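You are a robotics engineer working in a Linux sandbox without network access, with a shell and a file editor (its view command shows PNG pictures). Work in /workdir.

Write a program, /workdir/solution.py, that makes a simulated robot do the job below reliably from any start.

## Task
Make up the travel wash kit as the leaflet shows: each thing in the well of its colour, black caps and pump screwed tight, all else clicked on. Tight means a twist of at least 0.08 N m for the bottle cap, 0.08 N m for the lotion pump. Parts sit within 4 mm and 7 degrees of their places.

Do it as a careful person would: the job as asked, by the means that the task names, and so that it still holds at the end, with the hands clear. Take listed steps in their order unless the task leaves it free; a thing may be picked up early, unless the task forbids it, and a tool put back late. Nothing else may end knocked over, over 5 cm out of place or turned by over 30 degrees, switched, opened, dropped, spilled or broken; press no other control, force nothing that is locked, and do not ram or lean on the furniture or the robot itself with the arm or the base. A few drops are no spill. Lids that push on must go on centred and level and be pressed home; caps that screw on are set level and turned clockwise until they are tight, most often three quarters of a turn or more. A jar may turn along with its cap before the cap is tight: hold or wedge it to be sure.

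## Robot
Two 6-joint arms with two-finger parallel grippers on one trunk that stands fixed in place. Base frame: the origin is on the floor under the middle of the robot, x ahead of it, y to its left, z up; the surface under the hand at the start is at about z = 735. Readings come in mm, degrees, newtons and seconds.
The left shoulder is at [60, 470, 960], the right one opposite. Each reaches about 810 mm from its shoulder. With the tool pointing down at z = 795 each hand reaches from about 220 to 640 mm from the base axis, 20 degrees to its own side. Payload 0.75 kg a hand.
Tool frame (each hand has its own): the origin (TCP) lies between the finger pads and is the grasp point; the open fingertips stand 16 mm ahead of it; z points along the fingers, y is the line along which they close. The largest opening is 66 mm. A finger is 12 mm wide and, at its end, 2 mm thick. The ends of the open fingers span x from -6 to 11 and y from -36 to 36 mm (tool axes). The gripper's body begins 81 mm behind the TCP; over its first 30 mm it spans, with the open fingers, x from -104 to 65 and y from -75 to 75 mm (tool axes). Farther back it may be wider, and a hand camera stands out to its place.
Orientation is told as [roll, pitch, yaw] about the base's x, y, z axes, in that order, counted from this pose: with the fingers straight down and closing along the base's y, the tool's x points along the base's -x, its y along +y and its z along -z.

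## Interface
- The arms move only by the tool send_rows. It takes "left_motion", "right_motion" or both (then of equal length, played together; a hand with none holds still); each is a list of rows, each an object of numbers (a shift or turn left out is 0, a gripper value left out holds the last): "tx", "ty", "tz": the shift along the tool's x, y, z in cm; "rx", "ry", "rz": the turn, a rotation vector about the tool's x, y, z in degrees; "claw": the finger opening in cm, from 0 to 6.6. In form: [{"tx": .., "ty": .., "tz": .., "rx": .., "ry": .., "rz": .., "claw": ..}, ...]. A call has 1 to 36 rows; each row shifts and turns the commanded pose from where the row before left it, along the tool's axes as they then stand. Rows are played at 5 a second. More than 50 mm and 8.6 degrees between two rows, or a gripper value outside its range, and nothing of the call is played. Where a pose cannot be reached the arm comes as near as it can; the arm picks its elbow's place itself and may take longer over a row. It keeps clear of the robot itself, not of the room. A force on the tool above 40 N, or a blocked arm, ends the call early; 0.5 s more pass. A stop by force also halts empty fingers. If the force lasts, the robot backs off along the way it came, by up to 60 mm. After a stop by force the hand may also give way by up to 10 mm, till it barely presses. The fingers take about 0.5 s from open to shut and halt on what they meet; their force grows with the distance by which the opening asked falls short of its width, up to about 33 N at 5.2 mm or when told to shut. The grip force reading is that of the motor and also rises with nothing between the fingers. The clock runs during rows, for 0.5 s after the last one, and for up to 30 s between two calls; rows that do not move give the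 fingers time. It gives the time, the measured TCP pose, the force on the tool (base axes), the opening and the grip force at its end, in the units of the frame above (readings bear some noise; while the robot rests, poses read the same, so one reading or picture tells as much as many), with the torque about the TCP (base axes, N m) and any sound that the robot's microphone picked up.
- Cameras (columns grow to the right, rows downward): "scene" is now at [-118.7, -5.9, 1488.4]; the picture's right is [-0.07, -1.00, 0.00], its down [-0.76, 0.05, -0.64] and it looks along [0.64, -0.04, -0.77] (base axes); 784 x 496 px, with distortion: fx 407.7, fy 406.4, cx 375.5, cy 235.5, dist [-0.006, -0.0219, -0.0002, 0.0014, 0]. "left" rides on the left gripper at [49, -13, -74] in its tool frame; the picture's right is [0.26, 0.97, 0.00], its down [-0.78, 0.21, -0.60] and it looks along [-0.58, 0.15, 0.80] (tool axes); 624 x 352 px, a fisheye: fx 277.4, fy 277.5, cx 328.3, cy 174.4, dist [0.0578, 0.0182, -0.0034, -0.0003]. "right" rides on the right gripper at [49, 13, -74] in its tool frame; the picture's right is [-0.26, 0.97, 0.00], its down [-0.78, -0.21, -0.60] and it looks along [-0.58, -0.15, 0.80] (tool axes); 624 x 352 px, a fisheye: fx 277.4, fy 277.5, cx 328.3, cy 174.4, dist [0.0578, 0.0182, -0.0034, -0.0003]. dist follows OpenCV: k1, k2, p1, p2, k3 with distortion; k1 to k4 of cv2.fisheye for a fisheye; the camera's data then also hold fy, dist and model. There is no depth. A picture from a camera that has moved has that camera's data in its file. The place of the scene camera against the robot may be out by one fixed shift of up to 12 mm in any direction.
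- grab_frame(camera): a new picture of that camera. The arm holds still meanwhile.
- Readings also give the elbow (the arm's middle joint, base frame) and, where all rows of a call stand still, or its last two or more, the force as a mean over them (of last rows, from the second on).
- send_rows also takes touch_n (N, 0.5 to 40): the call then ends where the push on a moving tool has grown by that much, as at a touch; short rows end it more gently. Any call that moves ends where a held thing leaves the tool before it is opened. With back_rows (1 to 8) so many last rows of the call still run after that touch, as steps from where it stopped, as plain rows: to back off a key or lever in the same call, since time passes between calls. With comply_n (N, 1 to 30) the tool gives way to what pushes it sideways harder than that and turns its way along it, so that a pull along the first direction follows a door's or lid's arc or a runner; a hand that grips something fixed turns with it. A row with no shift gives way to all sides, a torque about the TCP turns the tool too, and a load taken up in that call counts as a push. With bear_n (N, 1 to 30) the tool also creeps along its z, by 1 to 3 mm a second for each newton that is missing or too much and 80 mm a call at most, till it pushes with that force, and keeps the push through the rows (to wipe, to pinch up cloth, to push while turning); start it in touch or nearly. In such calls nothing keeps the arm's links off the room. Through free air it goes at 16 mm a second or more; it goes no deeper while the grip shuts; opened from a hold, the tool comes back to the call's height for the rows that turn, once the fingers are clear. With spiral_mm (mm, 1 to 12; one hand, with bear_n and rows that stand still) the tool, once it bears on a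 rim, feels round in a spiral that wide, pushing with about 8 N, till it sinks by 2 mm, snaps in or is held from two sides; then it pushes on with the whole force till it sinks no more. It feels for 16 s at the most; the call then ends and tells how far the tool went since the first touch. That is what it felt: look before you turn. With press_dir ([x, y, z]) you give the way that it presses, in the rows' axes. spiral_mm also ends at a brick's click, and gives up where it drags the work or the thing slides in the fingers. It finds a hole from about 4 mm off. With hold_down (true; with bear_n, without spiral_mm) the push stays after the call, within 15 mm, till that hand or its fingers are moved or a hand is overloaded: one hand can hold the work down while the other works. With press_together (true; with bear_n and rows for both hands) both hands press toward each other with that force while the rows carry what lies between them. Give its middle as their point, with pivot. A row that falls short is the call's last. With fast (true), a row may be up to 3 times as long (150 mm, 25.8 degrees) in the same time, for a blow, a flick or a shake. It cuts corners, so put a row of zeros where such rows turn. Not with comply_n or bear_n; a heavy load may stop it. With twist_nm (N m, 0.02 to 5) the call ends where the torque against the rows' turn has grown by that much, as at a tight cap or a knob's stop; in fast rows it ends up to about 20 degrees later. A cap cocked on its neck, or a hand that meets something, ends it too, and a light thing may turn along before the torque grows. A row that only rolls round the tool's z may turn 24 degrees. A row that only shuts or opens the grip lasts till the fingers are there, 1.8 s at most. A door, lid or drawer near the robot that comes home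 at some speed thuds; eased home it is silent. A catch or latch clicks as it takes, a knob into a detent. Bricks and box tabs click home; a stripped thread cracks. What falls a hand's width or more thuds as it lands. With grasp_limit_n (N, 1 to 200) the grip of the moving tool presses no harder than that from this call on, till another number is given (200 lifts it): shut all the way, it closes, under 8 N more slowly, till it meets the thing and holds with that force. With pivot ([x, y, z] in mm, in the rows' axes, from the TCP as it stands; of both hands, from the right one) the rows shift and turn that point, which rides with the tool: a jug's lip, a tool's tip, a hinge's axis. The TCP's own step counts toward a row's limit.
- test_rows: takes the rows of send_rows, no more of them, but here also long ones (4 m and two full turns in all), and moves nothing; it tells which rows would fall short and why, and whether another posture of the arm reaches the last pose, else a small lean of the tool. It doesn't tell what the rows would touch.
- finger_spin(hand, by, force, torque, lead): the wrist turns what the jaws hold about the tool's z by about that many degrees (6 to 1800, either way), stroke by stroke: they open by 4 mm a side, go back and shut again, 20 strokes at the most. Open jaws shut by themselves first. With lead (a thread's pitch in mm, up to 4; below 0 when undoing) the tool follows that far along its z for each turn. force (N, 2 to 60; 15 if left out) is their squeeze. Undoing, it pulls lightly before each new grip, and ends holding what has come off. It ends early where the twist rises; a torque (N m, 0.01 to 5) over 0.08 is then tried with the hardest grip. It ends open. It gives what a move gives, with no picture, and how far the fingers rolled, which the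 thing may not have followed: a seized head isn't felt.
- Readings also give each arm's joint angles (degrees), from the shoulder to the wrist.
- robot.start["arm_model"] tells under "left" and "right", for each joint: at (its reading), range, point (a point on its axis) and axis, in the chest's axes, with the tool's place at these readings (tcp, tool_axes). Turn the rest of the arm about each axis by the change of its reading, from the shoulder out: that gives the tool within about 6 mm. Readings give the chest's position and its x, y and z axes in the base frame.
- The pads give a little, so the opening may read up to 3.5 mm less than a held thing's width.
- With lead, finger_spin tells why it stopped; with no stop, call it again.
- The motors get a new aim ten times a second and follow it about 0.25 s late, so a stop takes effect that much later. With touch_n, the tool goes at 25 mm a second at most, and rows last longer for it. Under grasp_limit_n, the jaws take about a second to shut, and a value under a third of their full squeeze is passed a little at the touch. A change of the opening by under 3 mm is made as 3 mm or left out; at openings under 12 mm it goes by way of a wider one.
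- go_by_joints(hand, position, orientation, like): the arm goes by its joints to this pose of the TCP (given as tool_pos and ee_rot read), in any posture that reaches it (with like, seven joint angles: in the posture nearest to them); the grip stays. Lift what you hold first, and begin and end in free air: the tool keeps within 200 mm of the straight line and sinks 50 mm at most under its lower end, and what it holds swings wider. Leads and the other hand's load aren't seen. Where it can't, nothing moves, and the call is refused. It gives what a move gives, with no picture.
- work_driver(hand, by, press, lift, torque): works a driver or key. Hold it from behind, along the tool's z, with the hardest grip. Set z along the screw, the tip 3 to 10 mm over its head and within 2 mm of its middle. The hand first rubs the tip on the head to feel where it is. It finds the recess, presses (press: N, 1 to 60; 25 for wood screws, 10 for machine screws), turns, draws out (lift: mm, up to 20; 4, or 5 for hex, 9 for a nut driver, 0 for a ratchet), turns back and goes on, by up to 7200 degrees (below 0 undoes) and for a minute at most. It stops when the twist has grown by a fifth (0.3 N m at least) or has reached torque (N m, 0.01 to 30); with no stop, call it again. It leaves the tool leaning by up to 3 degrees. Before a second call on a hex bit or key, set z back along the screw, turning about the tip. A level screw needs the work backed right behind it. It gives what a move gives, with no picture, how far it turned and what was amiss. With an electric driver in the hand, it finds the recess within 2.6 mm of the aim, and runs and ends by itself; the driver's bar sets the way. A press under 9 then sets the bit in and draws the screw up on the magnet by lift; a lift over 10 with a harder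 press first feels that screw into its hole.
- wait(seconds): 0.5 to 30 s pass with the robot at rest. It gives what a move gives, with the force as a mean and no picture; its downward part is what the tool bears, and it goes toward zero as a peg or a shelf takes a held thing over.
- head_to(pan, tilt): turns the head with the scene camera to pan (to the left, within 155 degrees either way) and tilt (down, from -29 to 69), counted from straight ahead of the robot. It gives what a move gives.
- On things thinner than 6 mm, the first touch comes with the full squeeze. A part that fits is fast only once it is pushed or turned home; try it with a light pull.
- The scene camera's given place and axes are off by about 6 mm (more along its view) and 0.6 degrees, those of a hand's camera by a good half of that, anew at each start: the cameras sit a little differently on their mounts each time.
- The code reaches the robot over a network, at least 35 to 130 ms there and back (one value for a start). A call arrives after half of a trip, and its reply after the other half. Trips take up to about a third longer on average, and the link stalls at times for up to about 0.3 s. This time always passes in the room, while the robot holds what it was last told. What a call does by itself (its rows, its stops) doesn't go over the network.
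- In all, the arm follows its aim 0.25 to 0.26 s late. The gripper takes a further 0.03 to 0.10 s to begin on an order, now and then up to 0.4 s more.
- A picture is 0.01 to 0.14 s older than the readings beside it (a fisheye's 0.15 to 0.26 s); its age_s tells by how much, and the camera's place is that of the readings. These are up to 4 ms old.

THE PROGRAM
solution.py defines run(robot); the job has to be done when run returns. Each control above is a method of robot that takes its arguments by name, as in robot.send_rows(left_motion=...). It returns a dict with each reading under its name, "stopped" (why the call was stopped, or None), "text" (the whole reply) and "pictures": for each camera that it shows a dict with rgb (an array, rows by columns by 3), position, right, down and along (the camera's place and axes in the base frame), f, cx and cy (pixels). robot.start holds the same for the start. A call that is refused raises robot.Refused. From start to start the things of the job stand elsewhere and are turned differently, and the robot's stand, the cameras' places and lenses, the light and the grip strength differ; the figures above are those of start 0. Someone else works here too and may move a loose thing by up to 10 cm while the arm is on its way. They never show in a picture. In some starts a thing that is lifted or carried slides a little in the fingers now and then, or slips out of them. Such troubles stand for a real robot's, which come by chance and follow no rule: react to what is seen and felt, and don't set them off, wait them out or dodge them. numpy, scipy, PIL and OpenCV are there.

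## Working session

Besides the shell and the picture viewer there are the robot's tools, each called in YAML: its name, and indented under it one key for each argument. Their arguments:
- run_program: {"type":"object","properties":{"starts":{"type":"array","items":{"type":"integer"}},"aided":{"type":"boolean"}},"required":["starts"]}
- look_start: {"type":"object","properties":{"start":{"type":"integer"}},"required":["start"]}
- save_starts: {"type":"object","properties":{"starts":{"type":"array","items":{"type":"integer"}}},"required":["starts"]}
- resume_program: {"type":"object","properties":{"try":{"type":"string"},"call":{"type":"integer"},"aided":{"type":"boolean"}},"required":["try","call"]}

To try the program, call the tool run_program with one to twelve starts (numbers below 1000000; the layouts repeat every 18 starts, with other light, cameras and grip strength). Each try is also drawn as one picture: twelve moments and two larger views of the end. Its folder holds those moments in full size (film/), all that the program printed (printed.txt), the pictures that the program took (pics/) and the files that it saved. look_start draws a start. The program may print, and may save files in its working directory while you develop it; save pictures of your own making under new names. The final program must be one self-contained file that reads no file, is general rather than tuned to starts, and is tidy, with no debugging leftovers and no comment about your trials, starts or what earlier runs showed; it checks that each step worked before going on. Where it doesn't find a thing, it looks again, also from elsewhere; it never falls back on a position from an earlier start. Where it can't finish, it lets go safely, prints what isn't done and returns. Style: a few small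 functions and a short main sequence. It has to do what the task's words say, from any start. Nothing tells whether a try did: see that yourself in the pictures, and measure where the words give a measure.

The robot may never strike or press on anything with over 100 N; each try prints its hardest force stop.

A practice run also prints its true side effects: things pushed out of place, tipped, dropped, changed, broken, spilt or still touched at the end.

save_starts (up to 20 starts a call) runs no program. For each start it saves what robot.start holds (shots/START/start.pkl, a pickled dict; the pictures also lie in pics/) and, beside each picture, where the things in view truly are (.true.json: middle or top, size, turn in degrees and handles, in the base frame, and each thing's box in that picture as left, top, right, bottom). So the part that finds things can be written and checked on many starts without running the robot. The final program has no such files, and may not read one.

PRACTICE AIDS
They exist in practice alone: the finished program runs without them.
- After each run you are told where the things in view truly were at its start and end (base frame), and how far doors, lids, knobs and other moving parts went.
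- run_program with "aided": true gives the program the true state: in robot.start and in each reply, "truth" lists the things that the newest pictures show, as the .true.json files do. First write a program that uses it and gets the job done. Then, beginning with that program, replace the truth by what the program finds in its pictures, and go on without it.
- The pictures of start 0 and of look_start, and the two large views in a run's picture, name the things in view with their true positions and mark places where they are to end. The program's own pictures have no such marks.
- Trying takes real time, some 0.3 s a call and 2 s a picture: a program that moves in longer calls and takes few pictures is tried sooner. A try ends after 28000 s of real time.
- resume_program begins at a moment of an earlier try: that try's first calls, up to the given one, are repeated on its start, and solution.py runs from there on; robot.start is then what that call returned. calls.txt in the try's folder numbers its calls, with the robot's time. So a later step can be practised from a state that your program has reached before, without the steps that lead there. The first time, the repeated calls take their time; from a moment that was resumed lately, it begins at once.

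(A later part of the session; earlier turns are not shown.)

```bash
cd /workdir && wc -l src/*
```

```text
  151 src/a_geometry.py
  220 src/b_view.py
   70 src/c_caddy.py
   35 src/d_hand.py
   85 src/e_solid.py
   92 src/f_things.py
  143 src/f_tsearch.py
  177 src/g_arm.py
  100 src/h_room.py
   67 src/i_calib.py
  157 src/j_plan.py
  175 src/k_bench.py
  318 src/l_skills.py
  125 src/m_main.py
 1915 total
```

```bash
cd /workdir && cat src/a_geometry.py src/g_arm.py src/h_room.py
```

```text
"""Makes up the travel wash kit in the order of its leaflet.

Lengths are in mm, angles in degrees, forces in N; poses are 4 x 4 matrices in the base frame.
"""
import collections
import contextlib
import copy
import functools
import itertools
from dataclasses import dataclass, replace

import cv2
import numpy as np
from scipy.optimize import least_squares
from scipy.spatial.transform import Rotation

TABLE_Z = 735.0
X, Y, Z = np.eye(3)
inverse = np.linalg.inv


# ---------------------------------------------------------------- poses

def pose(p=(0, 0, 0), R=np.eye(3)):
    T = np.eye(4)
    T[:3, :3], T[:3, 3] = R, p
    return T


def turn(axis, angle):
    x, y, z = axis
    K = np.array([[0, -z, y], [z, 0, -x], [-y, x, 0]])
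    a = np.radians(angle)
    return np.eye(3) + np.sin(a) * K + (1 - np.cos(a)) * K @ K


def from_rotvec(v):
    angle = np.linalg.norm(v)
    return turn(v / angle, angle) if angle > 1e-9 else np.eye(3)


def to_rotvec(R):
    return np.degrees(Rotation.from_matrix(R).as_rotvec())


def apply(T, points):
    return np.asarray(points, float) @ T[:3, :3].T + T[:3, 3]


def shifted(T, by):
    return pose(by) @ T


def spun(T, angle):
    return T @ pose(R=turn(Z, angle))


def backed(T, by):
    return T @ pose(-by * Z)


def nudged(T, step):
    """T shifted by step[:3] and turned about its own origin by step[3:], both in its own axes."""
    return T @ pose(step[:3], from_rotvec(np.asarray(step[3:6], float)))


def between(A, B, share):
    R = A[:3, :3] @ from_rotvec(to_rotvec(A[:3, :3].T @ B[:3, :3]) * share)
    return pose(A[:3, 3] + share * (B[:3, 3] - A[:3, 3]), R)


def unit(v):
    return v / (np.linalg.norm(v, axis=-1, keepdims=True) + 1e-12)


def heading(v):
    return np.degrees(np.arctan2(v[1], v[0]))


def tilt(T):
    return np.degrees(np.arccos(np.clip(T[2, 2], -1, 1)))


def gap(A, B):
    return np.linalg.norm(A[:3, 3] - B[:3, 3])


# ---------------------------------------------------------------- arm kinematics

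SHOULDER = {"left": np.array([60.0, 470, 960]), "right": np.array([60.0, -470, 960])}
UPPER_ARM, FOREARM, HAND, ELBOW_SET = 305.85, 300.05, 199.65, 11.24
JOINT_LOW = np.array([-170, -100, 26, -168, -100, -170])
JOINT_HIGH = np.array([170, 66, 174, 168, 120, 170])
DOWN = np.diag([-1.0, 1, -1])


def hand_axes(yaw, lean=0.0):
    """Tool axes with the fingers leaning from straight down toward the heading yaw."""
    return turn(Z, yaw) @ turn(Y, -lean) @ DOWN


def chain(side, q):
    """The tool's pose, and a point on and the direction of each joint's axis."""
    waist = turn(Z, q[0])
    elbow = SHOULDER[side] + waist @ turn(Y, q[1] + ELBOW_SET)[:, 2] * UPPER_ARM
    forearm = waist @ turn(Y, q[1] + q[2]) @ turn(Z, q[3])
    wrist = elbow + forearm[:, 2] * FOREARM
    R = forearm @ turn(Y, q[4]) @ turn(Z, q[5])
    points = np.array([SHOULDER[side], SHOULDER[side], elbow, wrist, wrist, wrist])
    axes = np.array([Z, waist[:, 1], waist[:, 1], forearm[:, 2], forearm[:, 1], R[:, 2]])
    return pose(wrist + R[:, 2] * HAND, R), points, axes


def forward(side, q):
    return chain(side, q)[0]


def backward(side, T, near=np.zeros(6)):
    """Joint angles for tool poses, with the forearm's roll nearest to that in near; NaN where out of reach."""
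    wrist = T[..., :3, 3] - T[..., :3, 2] * HAND - SHOULDER[side]
    d = np.linalg.norm(wrist, axis=-1)
    d = np.where((60 < d) & (d < UPPER_ARM + FOREARM), d, np.nan)
    waist, slope = np.arctan2(wrist[..., 1], wrist[..., 0]), np.arccos(wrist[..., 2] / d)
    upper = slope - np.arccos((UPPER_ARM ** 2 + d * d - FOREARM ** 2) / (2 * UPPER_ARM * d)) - np.radians(ELBOW_SET)
    fore = slope + np.arccos((FOREARM ** 2 + d * d - UPPER_ARM ** 2) / (2 * FOREARM * d))
    (cw, cf), (sw, sf) = np.cos([waist, fore]), np.sin([waist, fore])
    forearm = np.stack([cw * cf, sw * cf, -sf, -sw, cw, 0 * d, cw * sf, sw * sf, cf], -1).reshape(*d.shape, 3, 3)
    M = np.moveaxis(forearm @ T[..., :3, :3], (-2, -1), (0, 1))
    rolls = [abs(np.degrees(np.arctan2(s * M[1, 2], s * M[0, 2])) - near[..., 3]) for s in (1, -1)]
    s = np.where(rolls[0] <= rolls[1], 1, -1)
    return np.degrees(np.stack([waist, upper, fore - upper, np.arctan2(s * M[1, 2], s * M[0, 2]),
                                s * np.arccos(np.clip(M[2, 2], -1, 1)), np.arctan2(s * M[2, 1], -s * M[2, 0])], -1))


def within_reach(q):
    return ((q > JOINT_LOW) & (q < JOINT_HIGH)).all(-1)


def joint_torques(side, q, force, at):
    """Torques (N m) that make the arm push with this force at this point."""
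    _, points, axes = chain(side, q)
    return np.cross(axes, at - points) @ force / 1000


def weight_torques(side, q):
    """Torques (N m) of a kilogram in the middle of each link."""
    T, points, _ = chain(side, q)
    middles = (points[1:4] + [points[2], points[3], T[:3, 3]]) / 2
    return sum(joint_torques(side, q, -9.81 * Z, m) * (np.arange(6) < n) for m, n in zip(middles, (2, 3, 6)))


# ---------------------------------------------------------------- one arm
# The motors' readings are off by a few degrees and the joints trail their aims by their friction.
# An Arm learns the first and allows for the second, so that its users deal in true poses only.

ERROR_SPREAD = np.array([2, 1, 1, 4, 3, 4, 0.2, 0.5, 4, 4, 4, 0.4, 0.4, 0.4])  # joints, base's tilt, camera's mount
FRICTION = np.array([0.15, 0.41, 0.38, 0.15, 0.13, 0.15])  # degrees by which a joint trails
GIVE = np.array([0.3, 0.57, 0.3, 0.5, 0.5, 1.0])  # degrees for each N m
HOME = np.array([0, -8, 108, 0, 80, 0.0])


def rows_between(A, B):
    step = inverse(A) @ B
    n = int(max(gap(A, B) / 48, np.linalg.norm(to_rotvec(step[:3, :3])) / 8.3)) + 1
    poses = [between(A, B, k / n) for k in range(n + 1)]
    steps = [inverse(a) @ b for a, b in zip(poses, poses[1:])]
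    return [dict(zip(("tx", "ty", "tz", "rx", "ry", "rz"), map(float, np.r_[s[:3, 3] / 10, to_rotvec(s[:3, :3])])))
            for s in steps]


class Arm:
    def __init__(self, robot, side):
        self.robot, self.side = robot, side
        self.errors = np.zeros(len(ERROR_SPREAD))
        self.way = np.ones(6)  # the direction in which each joint moved last
        self.signs = np.array([-1, 1, 1, -1, 1, -1]) if side == "left" else np.ones(6)
        self.drift, self.push, self.grey = np.zeros(3), np.zeros(3), np.ones(3)
        self.heard_snap = False
        self.take(robot.start)
        self.aim = self.read_pose
        self.nominal_mount = inverse(self.read_pose) @ picture_pose(robot.start["pictures"][side])

    def take(self, reply):
        position, rpy, angles = (reply[f"{self.side}_{key}"] for key in ("tool_pos", "ee_rot", "joint angles"))
        self.read_pose = pose(position, Rotation.from_euler("xyz", rpy, degrees=True).as_matrix() @ DOWN)
        angles = np.delete(angles, 2) * self.signs
        exact = backward(self.side, self.read_pose, angles)
        self.read = exact if abs(exact - angles).max() < 1 else angles
        self.width, self.reply = reply[f"{self.side}_grip_width"], reply
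        self.heard_snap |= any(word in reply.get("text", "") for word in ("snap", "click"))

    def base(self, errors):
        return pose(SHOULDER[self.side], from_rotvec(np.r_[errors[6:8], 0])) @ pose(-SHOULDER[self.side])

    def mount(self, errors):
        return pose(errors[8:11]) @ nudged(self.nominal_mount, np.r_[0, 0, 0, errors[11:]])

    def camera(self, read, errors):
        return self.base(errors) @ forward(self.side, read + errors[:6]) @ self.mount(errors)

    @property
    def tool(self):
        return self.base(self.errors) @ forward(self.side, self.read + self.errors[:6])

    @property
    def q(self):
        return backward(self.side, self.tool, self.read)

    def look(self):
        view = View(self.robot.grab_frame(camera=self.side)["pictures"][self.side], self.grey)
        view.T, view.tool, view.read = self.camera(self.read, self.errors), self.tool, self.read
        hide_fingers(view, view.tool, self.width)
        return view

    def lag(self, q, way):
        """How far each joint comes to rest from its aim."""
        weight = weight_torques(self.side, q)
        return [0, 0.13, 0.055, 0, 0, 0] * weight + [0, 0, 0, 0, 0.28, 0] - way * (FRICTION + [0, 0.06 * weight[1], 0, 0, 0, 0])

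    def aim_for(self, q):
        """The pose to command so that the joints come to rest at q and the fingertips push with self.push."""
        torques = joint_torques(self.side, q, self.push, apply(forward(self.side, q), FINGERTIP))
        aim = forward(self.side, q - self.errors[:6] - self.lag(q, self.way) + GIVE * torques)
        return shifted(inverse(self.base(self.errors)) @ aim, -self.drift)

    def rows_to(self, q):
        rows = rows_between(self.aim, self.aim_for(q))
        self.aim = self.aim_for(q)
        return rows

    def anchor(self):
        """Commands the aim outright; rows only ever change it, and stops and seeking lose track of it."""
        rpy = Rotation.from_matrix(self.aim[:3, :3] @ DOWN).as_euler("xyz", degrees=True)
        try:
            self.take(self.robot.go_by_joints(hand=self.side, position=self.aim[:3, 3].tolist(), orientation=rpy.tolist(),
                                              like=np.insert(self.read * self.signs, 2, 0).tolist()))
        except self.robot.Refused as refusal:
            print(refusal)

    def send(self, rows, **options):
        """Plays the rows; returns why they were stopped, or None."""
        for k in range(0, len(rows), 36):
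            self.take(self.robot.send_rows(**{f"{self.side}_motion": rows[k:k + 36]}, **options))
            if self.reply["stopped"]:
                self.aim = forward(self.side, self.read - 0.8 * self.lag(self.read, 0))
                return self.reply["stopped"]
        return None

    def follow(self, path, width=None, rest=1, **options):
        """Goes through the joint angles of path, one for each row, taking up a joint's slack where it turns back."""
        rows, last = [], self.q
        for q in path:
            way = np.where(abs(q - last) > 0.02, np.sign(q - last), self.way)
            turns_back, self.way = (way != self.way)[1:3].any(), way
            rows += (self.rows_to(last) if turns_back else []) + self.rows_to(q)
            last = q
        if width is not None:
            rows[0]["claw"] = float(np.clip(width, 0, 66)) / 10
        return self.send(rows + [{}] * rest, **options)

    def line(self, target, step):
        """Joint angles along the straight line to a tool pose, in steps that grow and shrink smoothly."""
        start, path = self.tool, [self.q]
        angle = np.linalg.norm(to_rotvec(start[:3, :3].T @ target[:3, :3]))
        for share in eased(max(gap(start, target) / step, angle / 5)):
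            path.append(backward(self.side, between(start, target, share), path[-1]))
            if not within_reach(path[-1]):
                raise Trouble("out of reach")
        return path[1:]

    def move(self, target, step=12.0, **options):
        return self.follow(self.line(target, step), **options)

    def advance(self, target, along, step=4.0, rest=1):
        """Goes on to target with each joint's slack kept where a motion in the direction along puts it."""
        q = backward(self.side, target, self.q)
        if not within_reach(q):
            raise Trouble("out of reach")
        rate = q - backward(self.side, shifted(target, -unit(along)), q)
        self.way = np.where(abs(rate) > 0.002, np.sign(rate), self.way)
        self.way[(q - self.q) * self.way < -0.6] *= -1
        aim = self.aim_for(q)
        aims = [self.aim] + [between(self.aim, aim, share) for share in eased(gap(self.aim, aim) / step)]
        self.aim = aim
        return self.send(sum(map(rows_between, aims, aims[1:]), []) + [{}] * rest)

    def glide(self, target, along, step=5.0):
        """Advances through free air, and learns from what it misses the target by."""
        if self.advance(target, along, step):
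            raise Trouble("the hand met something")
        self.drift = np.clip(self.drift + 0.7 * (self.tool - target)[:3, 3], -6, 6)
        print("      glide miss", self.tool[:3, 3] - target[:3, 3], "drift", self.drift, self.way)  #DBG

    def sink(self, tool_at, along, force, lowest=-6.0):
        """Goes down through the poses tool_at(height) until it pushes with this force, or something snaps in."""
        push = 0.0
        while push < force and self.height(tool_at) > lowest and not self.heard_snap:
            self.push, target = -push * Z, tool_at(self.height(tool_at) - 2.5)
            stopped = self.advance(target, along)
            show(self, f"   down {push:.1f}", tool_at(0))  #DBG
            if stopped:
                break
            miss = (self.tool - target)[:3, 3]
            self.drift[:2] += 0.8 * (miss - np.clip(miss, -0.3, 0.3))[:2]
            push = max(push + min(miss[2], 3) * min(0.25 + 0.1 * push, 0.7), 0)

    def height(self, tool_at):
        return self.tool[2, 3] - tool_at(0)[2, 3]

    def ease(self):
        """Stops pushing, and stays where it is."""
        self.push = np.zeros(3)
        self.follow([self.q], rest=0)

    def slant(self, tool):
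        """Upward and a little sideways, so that waist and elbow too have their slack taken up on the way down."""
        wrist = unit(backed(tool, HAND)[:3, 3] - SHOULDER[self.side])
        return Z + 0.12 * np.cross(Z, wrist) + 0.1 * np.sign(wrist[2]) * wrist * [1, 1, 0]


class Trouble(Exception):
    """A step did not work."""


def eased(steps):
    n = int(1.3 * steps) + 1
    s = np.arange(1, n + 1) / n
    return 0.4 * s + 0.3 * (1 - np.cos(np.pi * s))
# ---------------------------------------------------------------- room for the hand

def lattice(xs, ys, zs, step):
    lines = [np.linspace(a, b, int(abs(b - a) / step) + 2) for a, b in (xs, ys, zs)]
    return np.array([p for p in itertools.product(*lines) if any(v in (ends[0], ends[-1]) for v, ends in zip(p, lines))])


FINGER_SKIN = np.unique(np.vstack(
    [lattice(np.array([-2, 10]) + s * np.array([-17, 10]), (5 * s, 2 + 22 * s), (17 - 52 * s,) * 2, 9) for s in np.linspace(0, 1, 8)]
    + [lattice((-25, 25), (5, 34), (-44, -75), 13)]), axis=0)
BODY = [((-30, 30), (-78, 78), (-111, -77)), ((30, 69), (-34, 34), (-111, -64)), ((-108, -35), (-34, 34), (-150, -77)),
        ((-44, 44), (-50, 50), (-235, -125))]
BODY_SKIN = np.vstack([lattice(*block, step) for block, step in zip(BODY, (13, 11, 15, 25))])
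PARKED = {"left": np.array([25, -30, 125, 0, 85, 0.0]), "right": np.array([-10, -30, 125, 0, 85, 0.0])}
FURNITURE = [Thing("table", box(2000, 2000, 0, TABLE_Z), T=pose()), Thing("trunk", box(165, 900, 700, 840), T=pose())]
USUAL_LOOKS = (range(-30, 31, 15), range(-15, 31, 15), (-55, -25, 0, 25, 55))  # the hand's yaws, leans and rolls
ALL_LOOKS = (range(-60, 61, 20), range(-15, 61, 15), range(-150, 151, 25))
UNSEEN = Thing("what may be on the table", box(2000, 2000, 0, TABLE_Z + 95), T=pose())


def clusters(points, depth):
    if not depth:
        return points[None]
    points, half = points[np.argsort(points[:, np.ptp(points, axis=0).argmax()])], (len(points) + 1) // 2
    return np.vstack([clusters(points[:half], depth - 1), clusters(points[-half:], depth - 1)])


@functools.cache
def hand_skin(width):
    """Clusters of points on the fingertips, and on the rest of the hand."""
    points = np.vstack([finger_points(FINGER_SKIN, width, 1), finger_points(FINGER_SKIN, width, -1), BODY_SKIN])
    return clusters(points[points[:, 2] > 0], 1), clusters(points[points[:, 2] <= 0], 6)


def hand_room(tools, width, obstacles, limit=25.0):
    """How near the hand comes to the obstacles at each of its poses; the fingertips may come closer from above."""
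    tips, rest = hand_skin(round(width))
    return np.minimum(clearances(shifted(tools, 6 * Z), tips, obstacles, limit), clearances(tools, rest, obstacles, limit))


def shut_hand(tool):
    """A hand with shut fingers, as obstacles for the other one."""
    blocks = [Thing("hand", box((x[1] - x[0]) / 2, y[1], *z), T=tool @ pose(np.mean(x) * X)) for x, y, z in BODY]
    return blocks + [Thing("hand", Solid((-77, 25, 1, 34), (-35, 25, 1, 32), (17, 9, 1, 2)), T=tool)]


def joint_path(side, corners):
    """Joint angles for each row along straight lines between the corners."""
    fine = np.vstack([np.linspace(a, b, 12, endpoint=False) for a, b in zip(corners, corners[1:])] + [corners[-1]])
    poses = [forward(side, q) for q in fine]
    rows = [max(gap(A, B) / 38, np.linalg.norm(to_rotvec(A[:3, :3].T @ B[:3, :3])) / 6.2, abs(a - b).max() / 7) + 1e-6
            for A, B, a, b in zip(poses, poses[1:], fine, fine[1:])]
    along = np.r_[0, np.cumsum(rows)]
    return np.column_stack([np.interp(eased(along[-1]) * along[-1], along, column) for column in fine.T])


def travel(arm, goal, obstacles, load=np.array([FINGERTIP]), width=None):
    """Goes to the joint angles goal, drawing up and back as far as needed; load is what it holds, in the tool's frame."""
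    def room(path):
        tools = np.array([forward(arm.side, q) for q in path])
        return np.minimum(hand_room(tools, max(arm.width, width or 0), obstacles, 26.0), clearances(tools, load[None], obstacles, 26.0))

    def drawn_back(q, share):
        return q + share * (HOME - q) * [0, 1, 1, 1, 1, 0]

    if not within_reach(goal):
        raise Trouble("out of reach")
    needed, options = room([arm.q, goal]).min() - 1, []
    for share in (0, 0.15, 0.3, 0.5, 0.75, 1):
        path = joint_path(arm.side, [arm.q, drawn_back(arm.q, share), drawn_back(goal, share), goal])
        bulge = np.minimum(np.arange(len(path)), np.arange(len(path))[::-1])
        options.append(((room(path) - np.minimum(needed + 4 * bulge, 25)).min(), path))
        if options[-1][0] > 0:
            break
    spare, path = max(options, key=lambda option: option[0])
    print("   travel", arm.side, "share", share, "spare", round(spare, 1), "needed", round(needed, 1), "rows", len(path))  #DBG
    arm.drift = np.zeros(3)
    if spare < -15 or arm.follow(path, width, rest=0):
        raise Trouble("no free way for the hand")
    arm.anchor()


def is_parked(arm):
    return abs(arm.q - PARKED[arm.side]).max() < 12


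def park(arm, obstacles):
    if not is_parked(arm):
        travel(arm, PARKED[arm.side], obstacles, width=66)


def viewpoints(arm, point, distance, obstacles, looks):
    """Postures from which the hand's camera looks down at the point, each with its line of sight."""
    R = np.array([hand_axes(heading(point - SHOULDER[arm.side]) + yaw, lean) @ turn(Z, roll)
                  for yaw, lean, roll in itertools.product(*looks)])
    sights = R @ unit(arm.nominal_mount[:3, 2] + 0.15 * Z)
    tools = np.array(list(map(pose, point - distance * sights - R @ arm.nominal_mount[:3, 3], R)))
    q = backward(arm.side, tools)
    good = within_reach(q) & (q[:, 4] > 20) & (sights[:, 2] < -0.4) & (hand_room(tools, 66, obstacles, 40.0) > 38)
    return list(zip(q[good], sights[good]))
```

```bash
cd /workdir && cat src/b_view.py src/c_caddy.py src/d_hand.py src/e_solid.py
```

```text
# ---------------------------------------------------------------- pictures

HUES = [  # toward red and toward yellow-green, against the caddy's grey
    ("wood", 0.29, 0.19), ("beige", 0.16, 0.2), ("grey", 0.02, 0.02), ("green", -0.15, 0.33), ("orange", 0.58, 0.3),
    ("purple", 0.04, -0.32), ("purple", 0.03, -0.18), ("yellow", 0.48, 0.46), ("blue", -0.33, -0.28),
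    ("teal", -0.5, 0.05), ("teal", -0.25, 0.02), ("pink", 0.41, -0.08)]


def picture_pose(picture):
    axes = np.column_stack([picture["right"], picture["down"], picture["along"]])
    return pose(picture["position"], Rotation.from_matrix(axes).as_matrix())


class View:
    """A picture with its lens and the pose T of its camera."""

    def __init__(self, picture, grey=(1, 1, 1)):
        self.rgb = cv2.GaussianBlur(np.asarray(picture["rgb"], np.float32), (0, 0), 0.6)
        self.size = np.array(self.rgb.shape[1::-1])
        self.T = picture_pose(picture)
        self.focal = np.array([picture["f"], picture["fy"]])
        self.centre = np.array([picture["cx"], picture["cy"]])
        self.dist = np.array(picture["dist"], float)
        self.fisheye = picture["model"] == "fisheye"
        self.clear = np.ones(self.rgb.shape[:2], np.float32)
        self.grey = grey

    @property
    def eye(self):
        return self.T[:3, 3]

    def pixels(self, points):
        return self.project((points - self.eye) @ self.T[:3, :3])

    def project(self, local):
        k = self.dist
        if self.fisheye:
            r = np.hypot(local[..., 0], local[..., 1]) + 1e-9
            a = np.arctan2(r, local[..., 2])
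            s = np.minimum(a * a, 2.5)
            xy = local[..., :2] * (a * (1 + s * (k[0] + s * (k[1] + s * (k[2] + s * k[3])))) / r)[..., None]
        else:
            depth = np.maximum(local[..., 2], 1.0)
            x, y = local[..., 0] / depth, local[..., 1] / depth
            s = np.minimum(x * x + y * y, 2.0)
            grow = 1 + s * (k[0] + s * (k[1] + s * k[4]))
            xy = np.stack([x * grow + 2 * k[2] * x * y + k[3] * (s + 2 * x * x),
                           y * grow + 2 * k[3] * x * y + k[2] * (s + 2 * y * y)], -1)
        return xy * self.focal + self.centre

    def sees(self, points):
        return sample(self.clear, self.pixels(points)) > 0.99

    def likeness(self):
        """For each colour, a map of how much the pixels look like it."""
        rgb = (np.minimum(self.rgb / self.grey, 250 / np.max(self.grey)) * np.mean(self.grey) + 6).astype(np.float32)
        r, g, b = cv2.split(rgb / rgb.max(2, keepdims=True))
        near = collections.defaultdict(float)
        for name, u, v in HUES:
            near[name] += np.exp(-((r - (g + b) / 2 - u) ** 2 + (0.866 * (g - b) - v) ** 2) / 0.015)
        maps = {name: value / (sum(near.values()) + 1e-4) for name, value in near.items()}
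        light, ratio = rgb.mean(2), 1.0  # the ratio is the brightness against that of the wood near by
        for _ in range(2):
            wood = (maps["wood"] + maps["beige"]) * self.clear * (ratio > 0.5) + 1e-6
            ratio = light * spread_out(wood) / spread_out(wood * light)
        black = np.maximum(maps["grey"] * ramp(ratio, 0.9, 0.65), ramp(ratio, 0.5, 0.38))
        return maps | {"black": black, "white": maps["grey"] * ramp(ratio, 1.0, 1.3),
                       "pale": (maps["grey"] + maps["teal"] + maps["blue"]) * ramp(ratio, 0.55, 0.8),
                       "bare": (maps["wood"] + maps["beige"]) * (1 - black)}

    def paint(self, image, points, value):
        """Fills the convex hull of the points in an image."""
        uv = np.clip(self.pixels(points), -2000, 2000).astype(np.int32)
        cv2.fillConvexPoly(image, cv2.convexHull(uv), value)


def ramp(values, none, full):
    return np.clip((values - none) / (full - none), 0, 1)


def spread_out(image):
    return cv2.GaussianBlur(image, (0, 0), 9) + 0.1 * cv2.GaussianBlur(image, (0, 0), 30)


def sample(image, uv):
    """Interpolated values at pixel positions of any shape; 0 outside the image."""
    flat = uv.reshape(-1, 2).astype(np.float32)
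    padded = np.vstack([flat, np.zeros((512 - len(flat) % 512, 2), np.float32)]).reshape(-1, 512, 2)
    values = cv2.remap(image, padded, None, cv2.INTER_LINEAR).reshape(-1, *image.shape[2:])
    return values[:len(flat)].reshape(uv.shape[:-1] + image.shape[2:])


# ---------------------------------------------------------------- fitting a model's edges to a picture

def find_edges(view, edges, reach, likeness=None):
    """Looks across each edge (point, direction, outward normal) for the step in the picture.

    Returns where it lies, the normal in the picture, whether the place is in sight and whether a step
    was found. With likeness, a map of the model's colour, only steps with that colour inside count.
    """
    points, along, outward = edges[:, 0], edges[:, 1], edges[:, 2]
    uv = view.pixels(points)
    tangent = unit(view.pixels(points + 0.2 * along) - uv)
    normal = tangent[:, ::-1] * [1, -1]
    normal *= np.where(np.sum(normal * (view.pixels(points + 0.2 * outward) - uv), 1) < 0, -1, 1)[:, None]
    offsets = np.arange(-reach - 2, reach + 2.01, 0.5)
    across = uv[:, None] + offsets[:, None] * normal[:, None]
    profile = sum(sample(view.rgb, across + k * tangent[:, None]) for k in (-1, 0, 1)) / 3
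    step = np.linalg.norm(profile[:, 4:] - profile[:, :-4], axis=2)
    across, offsets = across[:, 2:-2], offsets[2:-2]
    peak = np.zeros(step.shape, bool)
    peak[:, 1:-1] = (step[:, 1:-1] >= step[:, 2:]) & (step[:, 1:-1] >= step[:, :-2]) & (step[:, 1:-1] > 5)
    score = peak * np.sqrt(step) * np.exp(-0.5 * (offsets / reach) ** 2) * (sample(view.clear, across) > 0.99)
    if likeness is not None:
        inside, outside = (sample(likeness, across + k * normal[:, None]) for k in (-2, 2))
        score *= (inside > 0.15) * (inside + np.maximum(inside - outside, 0))
    best = np.clip(score.argmax(1), 1, len(offsets) - 2)
    a, b, c = (step[np.arange(len(best)), best + k] for k in (-1, 0, 1))
    offset = offsets[best] + np.clip(0.25 * (a - c) / np.minimum(a - 2 * b + c, -1e-6), -0.5, 0.5)
    in_sight = sample(view.clear, uv) > 0.99
    return uv + offset[:, None] * normal, normal, in_sight, in_sight & (score.max(1) > 0)


def unblocked(view, points, blockers):
    """Which of the points no other thing hides."""
    rays = points[:, None] + unit(view.eye - points)[:, None] * np.arange(1, 100, 4)[:, None]
    free = np.ones(len(points), bool)
    for thing in blockers:
        if len(points) and thing.distance(rays[::9, ::3]).min() < 25:
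            free &= thing.distance(rays).min(1) > 1.5
    return free


def robust_fit(errors, spread, scale, start):
    """The parameters that bring errors(parameters) to zero, in spite of outliers, with a prior spread."""
    free = np.flatnonzero(spread)
    x = np.array(start, float)
    for k in range(8):
        r = errors(x)
        if k % 4 == 0:
            J = np.column_stack([(errors(x + 0.01 * np.eye(len(x))[i]) - r) / 0.01 for i in free])
        weight = 1 / (1 + (r / scale) ** 2) / max(scale, 0.7) ** 2
        prior = np.asarray(spread, float)[free] ** -2
        x[free] -= np.linalg.solve(J.T @ (J * weight[:, None]) + np.diag(prior), J.T @ (r * weight) + prior * x[free])
    return x


def fit(views, outline, prior, spread, reaches=(6, 4, 3, 2), colour=None, blockers=(), start=None):
    """The pose at which outline(eye) lies on the pictures' edges, and the share and number of points found.

    spread tells how far the pose may be from prior along and about its own axes; 0 holds it. Edges may
    seem to lie a little farther out than they do, and earlier pictures a little off the last one.
    """
    step = np.eye(4) if start is None else inverse(prior) @ start
    x = np.r_[step[:3, 3], to_rotvec(step[:3, :3]), np.zeros(1 + 2 * len(views))]
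    spread = np.r_[spread, 0.15, [0.4] * (2 * len(views) - 2), 0, 0]
    x, share, count = x * (spread > 0), 0.0, 0
    for reach in reaches:
        T, matches, weights, in_sight = nudged(prior, x), [], [], 0
        for k, view in enumerate(views):
            edges = outline(apply(inverse(T), view.eye))
            edges = edges[unblocked(view, apply(T, edges[:, 0]), blockers)]
            if len(edges):
                likeness = view.likeness[colour] if colour else None
                uv, normal, seen, found = find_edges(view, placed(T, edges), reach, likeness)
                matches.append((view, edges[found, 0], uv[found], normal[found], 7 + 2 * k))
                weights.extend(np.linalg.norm(edges[found, 2], axis=1))
                in_sight += np.linalg.norm(edges[seen, 2], axis=1).sum()
        if len(weights) < 8:
            return prior, 0.0, 0

        def errors(x):
            T = nudged(prior, x)
            return np.concatenate([np.sum((view.pixels(apply(T, points)) + x[k:k + 2] - uv) * normal, 1) + x[6]
                                   for view, points, uv, normal, k in matches])

        x = robust_fit(errors, spread, reach / 5, x)
        agree = np.abs(errors(x)) < 1.0
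        share, count = agree @ weights / in_sight, agree.sum()
    fit.grow = x[6]  #DBG
    return nudged(prior, x), share, count


def worth(fitted):
    return fitted[1] * fitted[2] / (fitted[2] + 10)


def best_fit(fits, enough=1.0):
    """The best of the fits, or the first that is good enough."""
    tried = []
    for fitted in fits:
        tried.append(fitted)
        if worth(fitted) > enough:
            break
    return max(tried, key=worth)


def placed(T, edges):
    moved = edges @ T[:3, :3].T
    moved[:, 0] += T[:3, 3]
    return moved


def line_edges(a, b, outward, step=4.0):
    n = max(2, round(np.linalg.norm(b - a) / step) + 1)
    return np.array([[a + s * (b - a), unit(b - a), outward] for s in np.linspace(0, 1, n)])


def rectangle_edges(centre, half, corner, axes=(X, Y)):
    sides = [(s * half[i] * axes[i] + centre, (half[1 - i] - corner) * axes[1 - i], s * axes[i])
             for i in (0, 1) for s in (1, -1)]
    return np.vstack([line_edges(middle - run, middle + run, out) for middle, run, out in sides])


def circle_edges(centre, radius, n=24):
    out = np.array([turn(Z, 360 * k / n)[:, 0] for k in range(n)])
    return np.stack([centre + radius * out, np.cross(Z, out), out], 1)


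# ---------------------------------------------------------------- the caddy
# Its frame lies in the middle of its top: x to the right, y away from the robot.

CADDY_HALF, CADDY_HEIGHT = np.array([115.0, 65.0]), 32.0
WELLS = {  # colour: x, y, half width, y of its colour bar, the bar's colour against the caddy's grey
    "green": (-66, 34, 17.55, 6.25, (0.45, 0.9, 0.45)), "orange": (0, 34, 17.55, 6.25, (1.4, 0.8, 0.4)),
    "purple": (66, 34, 17.55, 6.25, (0.8, 0.5, 1.0)), "yellow": (-80, -29, 19.5, -56.7, (1.4, 1.15, 0.45)),
    "blue": (-24, -29, 19.5, -56.7, (0.35, 0.5, 1.0)), "teal": (32, -29, 10.4, -56.7, (0.3, 0.9, 0.85)),
    "pink": (82, -29, 10.4, -56.7, (1.4, 0.7, 0.85))}


def caddy_edges():
    edges = [rectangle_edges(0 * X, CADDY_HALF, 3)]
    for x, y, half, bar_y, _ in WELLS.values():
        middle = np.array([x, y, 0.0])
        edges.append(rectangle_edges(middle, (half, half), 5) if y > 0 else circle_edges(middle, half))
        edges.append(rectangle_edges(np.array([x, bar_y, 0.0]), (11.9, 3.4), 2.5))
    return np.vstack(edges)


CADDY_EDGES = caddy_edges()


def plane_grid(half, step):
    x, y = np.meshgrid(np.arange(-half[0], half[0] + 0.1, step), np.arange(-half[1], half[1] + 0.1, step))
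    return np.stack([x, y, 0 * x], -1)


def caddy_picture(grid):
    x, y = grid[..., 0], grid[..., 1]
    picture = np.ones(grid.shape, np.float32)
    for wx, wy, half, bar_y, colour in WELLS.values():
        picture[(np.maximum(abs(x - wx), abs(y - wy)) if wy > 0 else np.hypot(x - wx, y - wy)) < half] = 0.45
        picture[(abs(x - wx) < 12) & (abs(y - bar_y) < 3.5)] = colour
    return picture


def details(picture):
    """What is left of a picture without its brightness, its colour cast and its broad shadows."""
    log = np.log(picture + 0.15 * np.median(picture) + 1e-3).astype(np.float32)
    fine = cv2.GaussianBlur(log, (0, 0), 1.0) - cv2.GaussianBlur(log, (0, 0), 5.0)
    return np.clip(2 * fine - fine.mean(2, keepdims=True), -0.4, 0.4)


def search_caddy(view, around, margin, yaws, scales):
    """The caddy's rough pose, from matching its top against the picture seen from above."""
    model = details(caddy_picture(plane_grid(CADDY_HALF, 2.0)))
    grid = plane_grid(CADDY_HALF + margin, 2.0)
    best = (-1.0, around)
    for yaw, scale in itertools.product(yaws, scales):
        T = pose(view.eye + (around[:3, 3] - view.eye) * scale, around[:3, :3] @ turn(Z, yaw))
        uv = view.pixels(apply(T, grid))
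        seen = cv2.erode(sample(view.clear, uv), np.ones((5, 5)))[..., None]
        match = cv2.matchTemplate(details(sample(view.rgb, uv)) * seen, model, cv2.TM_CCORR)
        _, score, _, (column, row) = cv2.minMaxLoc(match)
        if score > best[0]:
            best = (score, T @ pose(np.r_[2.0 * np.array([column, row]) - margin, 0]))
    return best[1]


def fit_caddy(view, guess, spread=(8, 8, 8, 5, 5, 5), reaches=(6, 4, 3, 2), blockers=()):
    return fit([view], lambda eye: CADDY_EDGES, guess, spread, reaches, blockers=blockers)




def caddy_grey(view, caddy):
    """The colour that the camera gives to the caddy's grey top."""
    points = apply(caddy, plane_grid(CADDY_HALF - 5, 4.0))
    return np.median(sample(view.rgb, view.pixels(points))[view.sees(points)], 0)
# ---------------------------------------------------------------- the fingers
# Given for the finger on the tool's +y side, with y counted from its gripping face.

FINGERTIP = np.array([3.4, 0, 11.2])  # the point of the tool's frame at which things are held
FINGER_PIECES = [
    [(-1.6, 0, 16.5), (8.3, 0, 16.5), (8.3, 1.6, 16.5), (-1.6, 1.6, 16.5), (-19.8, 5, -35.8), (14, 5, -36),
     (19.2, 24, -36), (-12.6, 24, -36)],
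    [(-19.8, 5, -35.8), (-25.6, 7, -55), (-22.6, 8, -61), (-12.6, 30, -61), (14.4, 5, -34), (19.4, 25, -35),
     (19.4, 8, -81), (19.4, 34, -81), (-5.6, 8, -81)],
    [(x, y, z) for x, z in ((13.4, -34), (20.4, -38), (24.4, -45), (25, -52), (22, -59), (13.4, -61)) for y in (5.5, 32)]]


def finger_points(points, width, side):
    return (np.array(points, float) + [0, width / 2, 0]) * [1, side, 1]


def finger_edges(width):
    lines = [((-2.6, 0.19, 13.2), (-19.73, 4.95, -35.8), -X), ((8.9, 2.86, 13.2), (15.96, 17.59, -21.1), X),
             ((0.9, 0, 16.35), (5.9, 0, 16.45), Z)]
    return np.vstack([line_edges(*finger_points([a, b], width, side), out, 2.5)
                      for a, b, out in lines for side in (1, -1)])


def hide_fingers(view, tool, width):
    """Marks what the fingers and the rim of the fisheye hide."""
    hidden = np.zeros(view.rgb.shape[:2], np.uint8)
    for piece, side in itertools.product(FINGER_PIECES, (1, -1)):
        corners = apply(tool, finger_points(piece, width, side))
        view.paint(hidden, np.linspace(corners[:, None], corners[None], 5).reshape(-1, 3), 1)
    rows, columns = np.indices(hidden.shape)
    hidden[np.hypot(columns - view.centre[0], rows - view.centre[1]) > 1.09 * view.focal[0]] = 1
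    hidden[[0, -1]] = hidden[:, [0, -1]] = 1
    view.clear = 1 - cv2.dilate(hidden, np.ones((5, 5))).astype(np.float32)


# ---------------------------------------------------------------- shapes

class Solid:
    """A stack of rings (z, half width[, corner radius[, half depth, shift along y]]) with a bore (radius, floor z)."""

    def __init__(self, *rings, bore=None):
        self.rings = np.array([(*r, *(r[1], r[1], 0)[len(r) - 2:]) for r in rings], float)
        self.bore = bore
        self.low, self.high = self.rings[[0, -1], 0]
        self.middle, self.radius = Z * (self.low + self.high) / 2, self.rings[:, 1].max()
        inner = [(self.high, *[bore[0]] * 3, 0), (bore[1], *[bore[0]] * 3, 0)] if bore else []
        rings = np.array([(self.low, 0, 0, 0, 0), *self.rings, *inner, (bore[1] if bore else self.high, 0, 0, 0, 0)])
        z, half, corner, depth, shift = rings.T[..., None]
        a = np.radians(np.arange(3.75, 360, 7.5))
        x = (half - corner) * np.sign(np.cos(a)) + corner * np.cos(a)
        y = (depth - corner) * np.sign(np.sin(a)) + corner * np.sin(a) + shift
        self.corners = V = np.stack([x, y, z + 0 * x], -1)
        W = np.roll(V, -1, 1)
        N = unit(np.cross(W[1:] - V[:-1], V[1:] - W[:-1]))
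        around = np.stack([V[1:-1], W[1:-1], N[:-1], N[1:]], 2)
        upward = np.stack([V[1:], V[:-1], np.roll(N, 1, 1), N], 2)
        self.edges = np.vstack([around.reshape(-1, 4, 3), upward.reshape(-1, 4, 3)])

    def distance(self, points):
        """Roughly how far points lie outside; below 0 inside."""
        z = points[..., 2]
        levels = self.rings[:, 0] + 1e-4 * np.arange(len(self.rings))
        half, corner, depth, shift = (np.interp(z, levels, column) for column in self.rings.T[1:])
        dx, dy = abs(points[..., 0]) - half + corner, abs(points[..., 1] - shift) - depth + corner
        side = np.hypot(np.maximum(dx, 0), np.maximum(dy, 0)) + np.minimum(np.maximum(dx, dy), 0) - corner
        end = np.maximum(self.low - z, z - self.high)
        return np.where((side > 0) & (end > 0), np.hypot(side, end), np.maximum(side, end))

    def outline(self, eye):
        """The contours and sharp rims in sight from eye, as points, directions and outward normals.

        The normals are short where an edge lies in front of the solid itself, and so may not show.
        """
        a, b, n, m = self.edges.swapaxes(0, 1)
        facing = np.sum(n * (eye - a), 1) > 0, np.sum(m * (eye - a), 1) > 0
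        convex = np.sum(np.cross(m, n) * (b - a), 1) > 0
        rim = facing[0] & facing[1] & (np.sum(n * m, 1) < 0.2) & convex
        a, b, n, m = self.edges[(facing[0] != facing[1]) | rim].swapaxes(0, 1)
        counts = np.ceil(np.linalg.norm(b - a, axis=1) / 2.5).astype(int)
        index = np.repeat(np.arange(len(a)), counts)
        share = (np.arange(len(index)) - (np.cumsum(counts) - counts)[index] + 0.5) / counts[index]
        edges = np.stack([a[index] + share[:, None] * (b - a)[index], unit(b - a)[index], unit(n + m)[index]], 1)
        rays = unit(eye - edges[:, :1]) * np.r_[np.geomspace(0.8, 12, 12), 16:72:4][:, None]
        edges[(self.distance(edges[:, :1] - rays) < -0.25).any(1), 2] *= 0.25
        return edges[(self.distance(edges[:, :1] + rays) > -0.25).all(1)]

    def hull(self):
        return self.corners[1:len(self.rings) + 1, ::4].reshape(-1, 3)


def cylinder(radius, height):
    return Solid((0, radius), (height, radius))


def box(half_x, half_y, low, high):
    return Solid((low, half_x, 0.5, half_y), (high, half_x, 0.5, half_y))


def bottle(neck):
    fillet = [(5 - 5 * np.sin(a), 12 + 5 * np.cos(a), 5 * np.cos(a)) for a in np.radians([87, 60, 30, 0])]
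    return Solid(*fillet, *[(66 - z, *rest) for z, *rest in fillet[::-1]], (66, neck), (78, neck), bore=(7.1, 60))


def jar(radius, bevel, shoulder, neck, height, bore):
    return Solid((0, radius - bevel), (bevel, radius), (shoulder - bevel, radius), (shoulder, radius - bevel),
                 (shoulder, neck), (height - 0.5, neck), (height, neck - 0.5), bore=(bore, 5))


def clearances(poses, clusters, obstacles, limit=25.0):
    """For each pose, how near the clusters of points that ride with it come to the obstacles, up to limit."""
    centres = clusters.mean(1)
    radii = 1.2 * np.linalg.norm(clusters - centres[:, None], axis=2).max(1)
    room = np.full(len(poses), limit)
    for thing in obstacles:
        local = inverse(thing.T) @ poses
        R, p = local[:, :3, :3].swapaxes(1, 2), local[:, None, :3, 3]
        near = np.flatnonzero(thing.shape.distance(p[:, 0]) - np.linalg.norm(clusters, axis=2).max() * 1.2 < room)
        i, k = np.nonzero(thing.shape.distance(centres @ R[near] + p[near]) - radii < room[near, None])
        np.minimum.at(room, near[i], thing.shape.distance(clusters[k] @ R[near[i]] + p[near[i]]).min(1))
    return room
```

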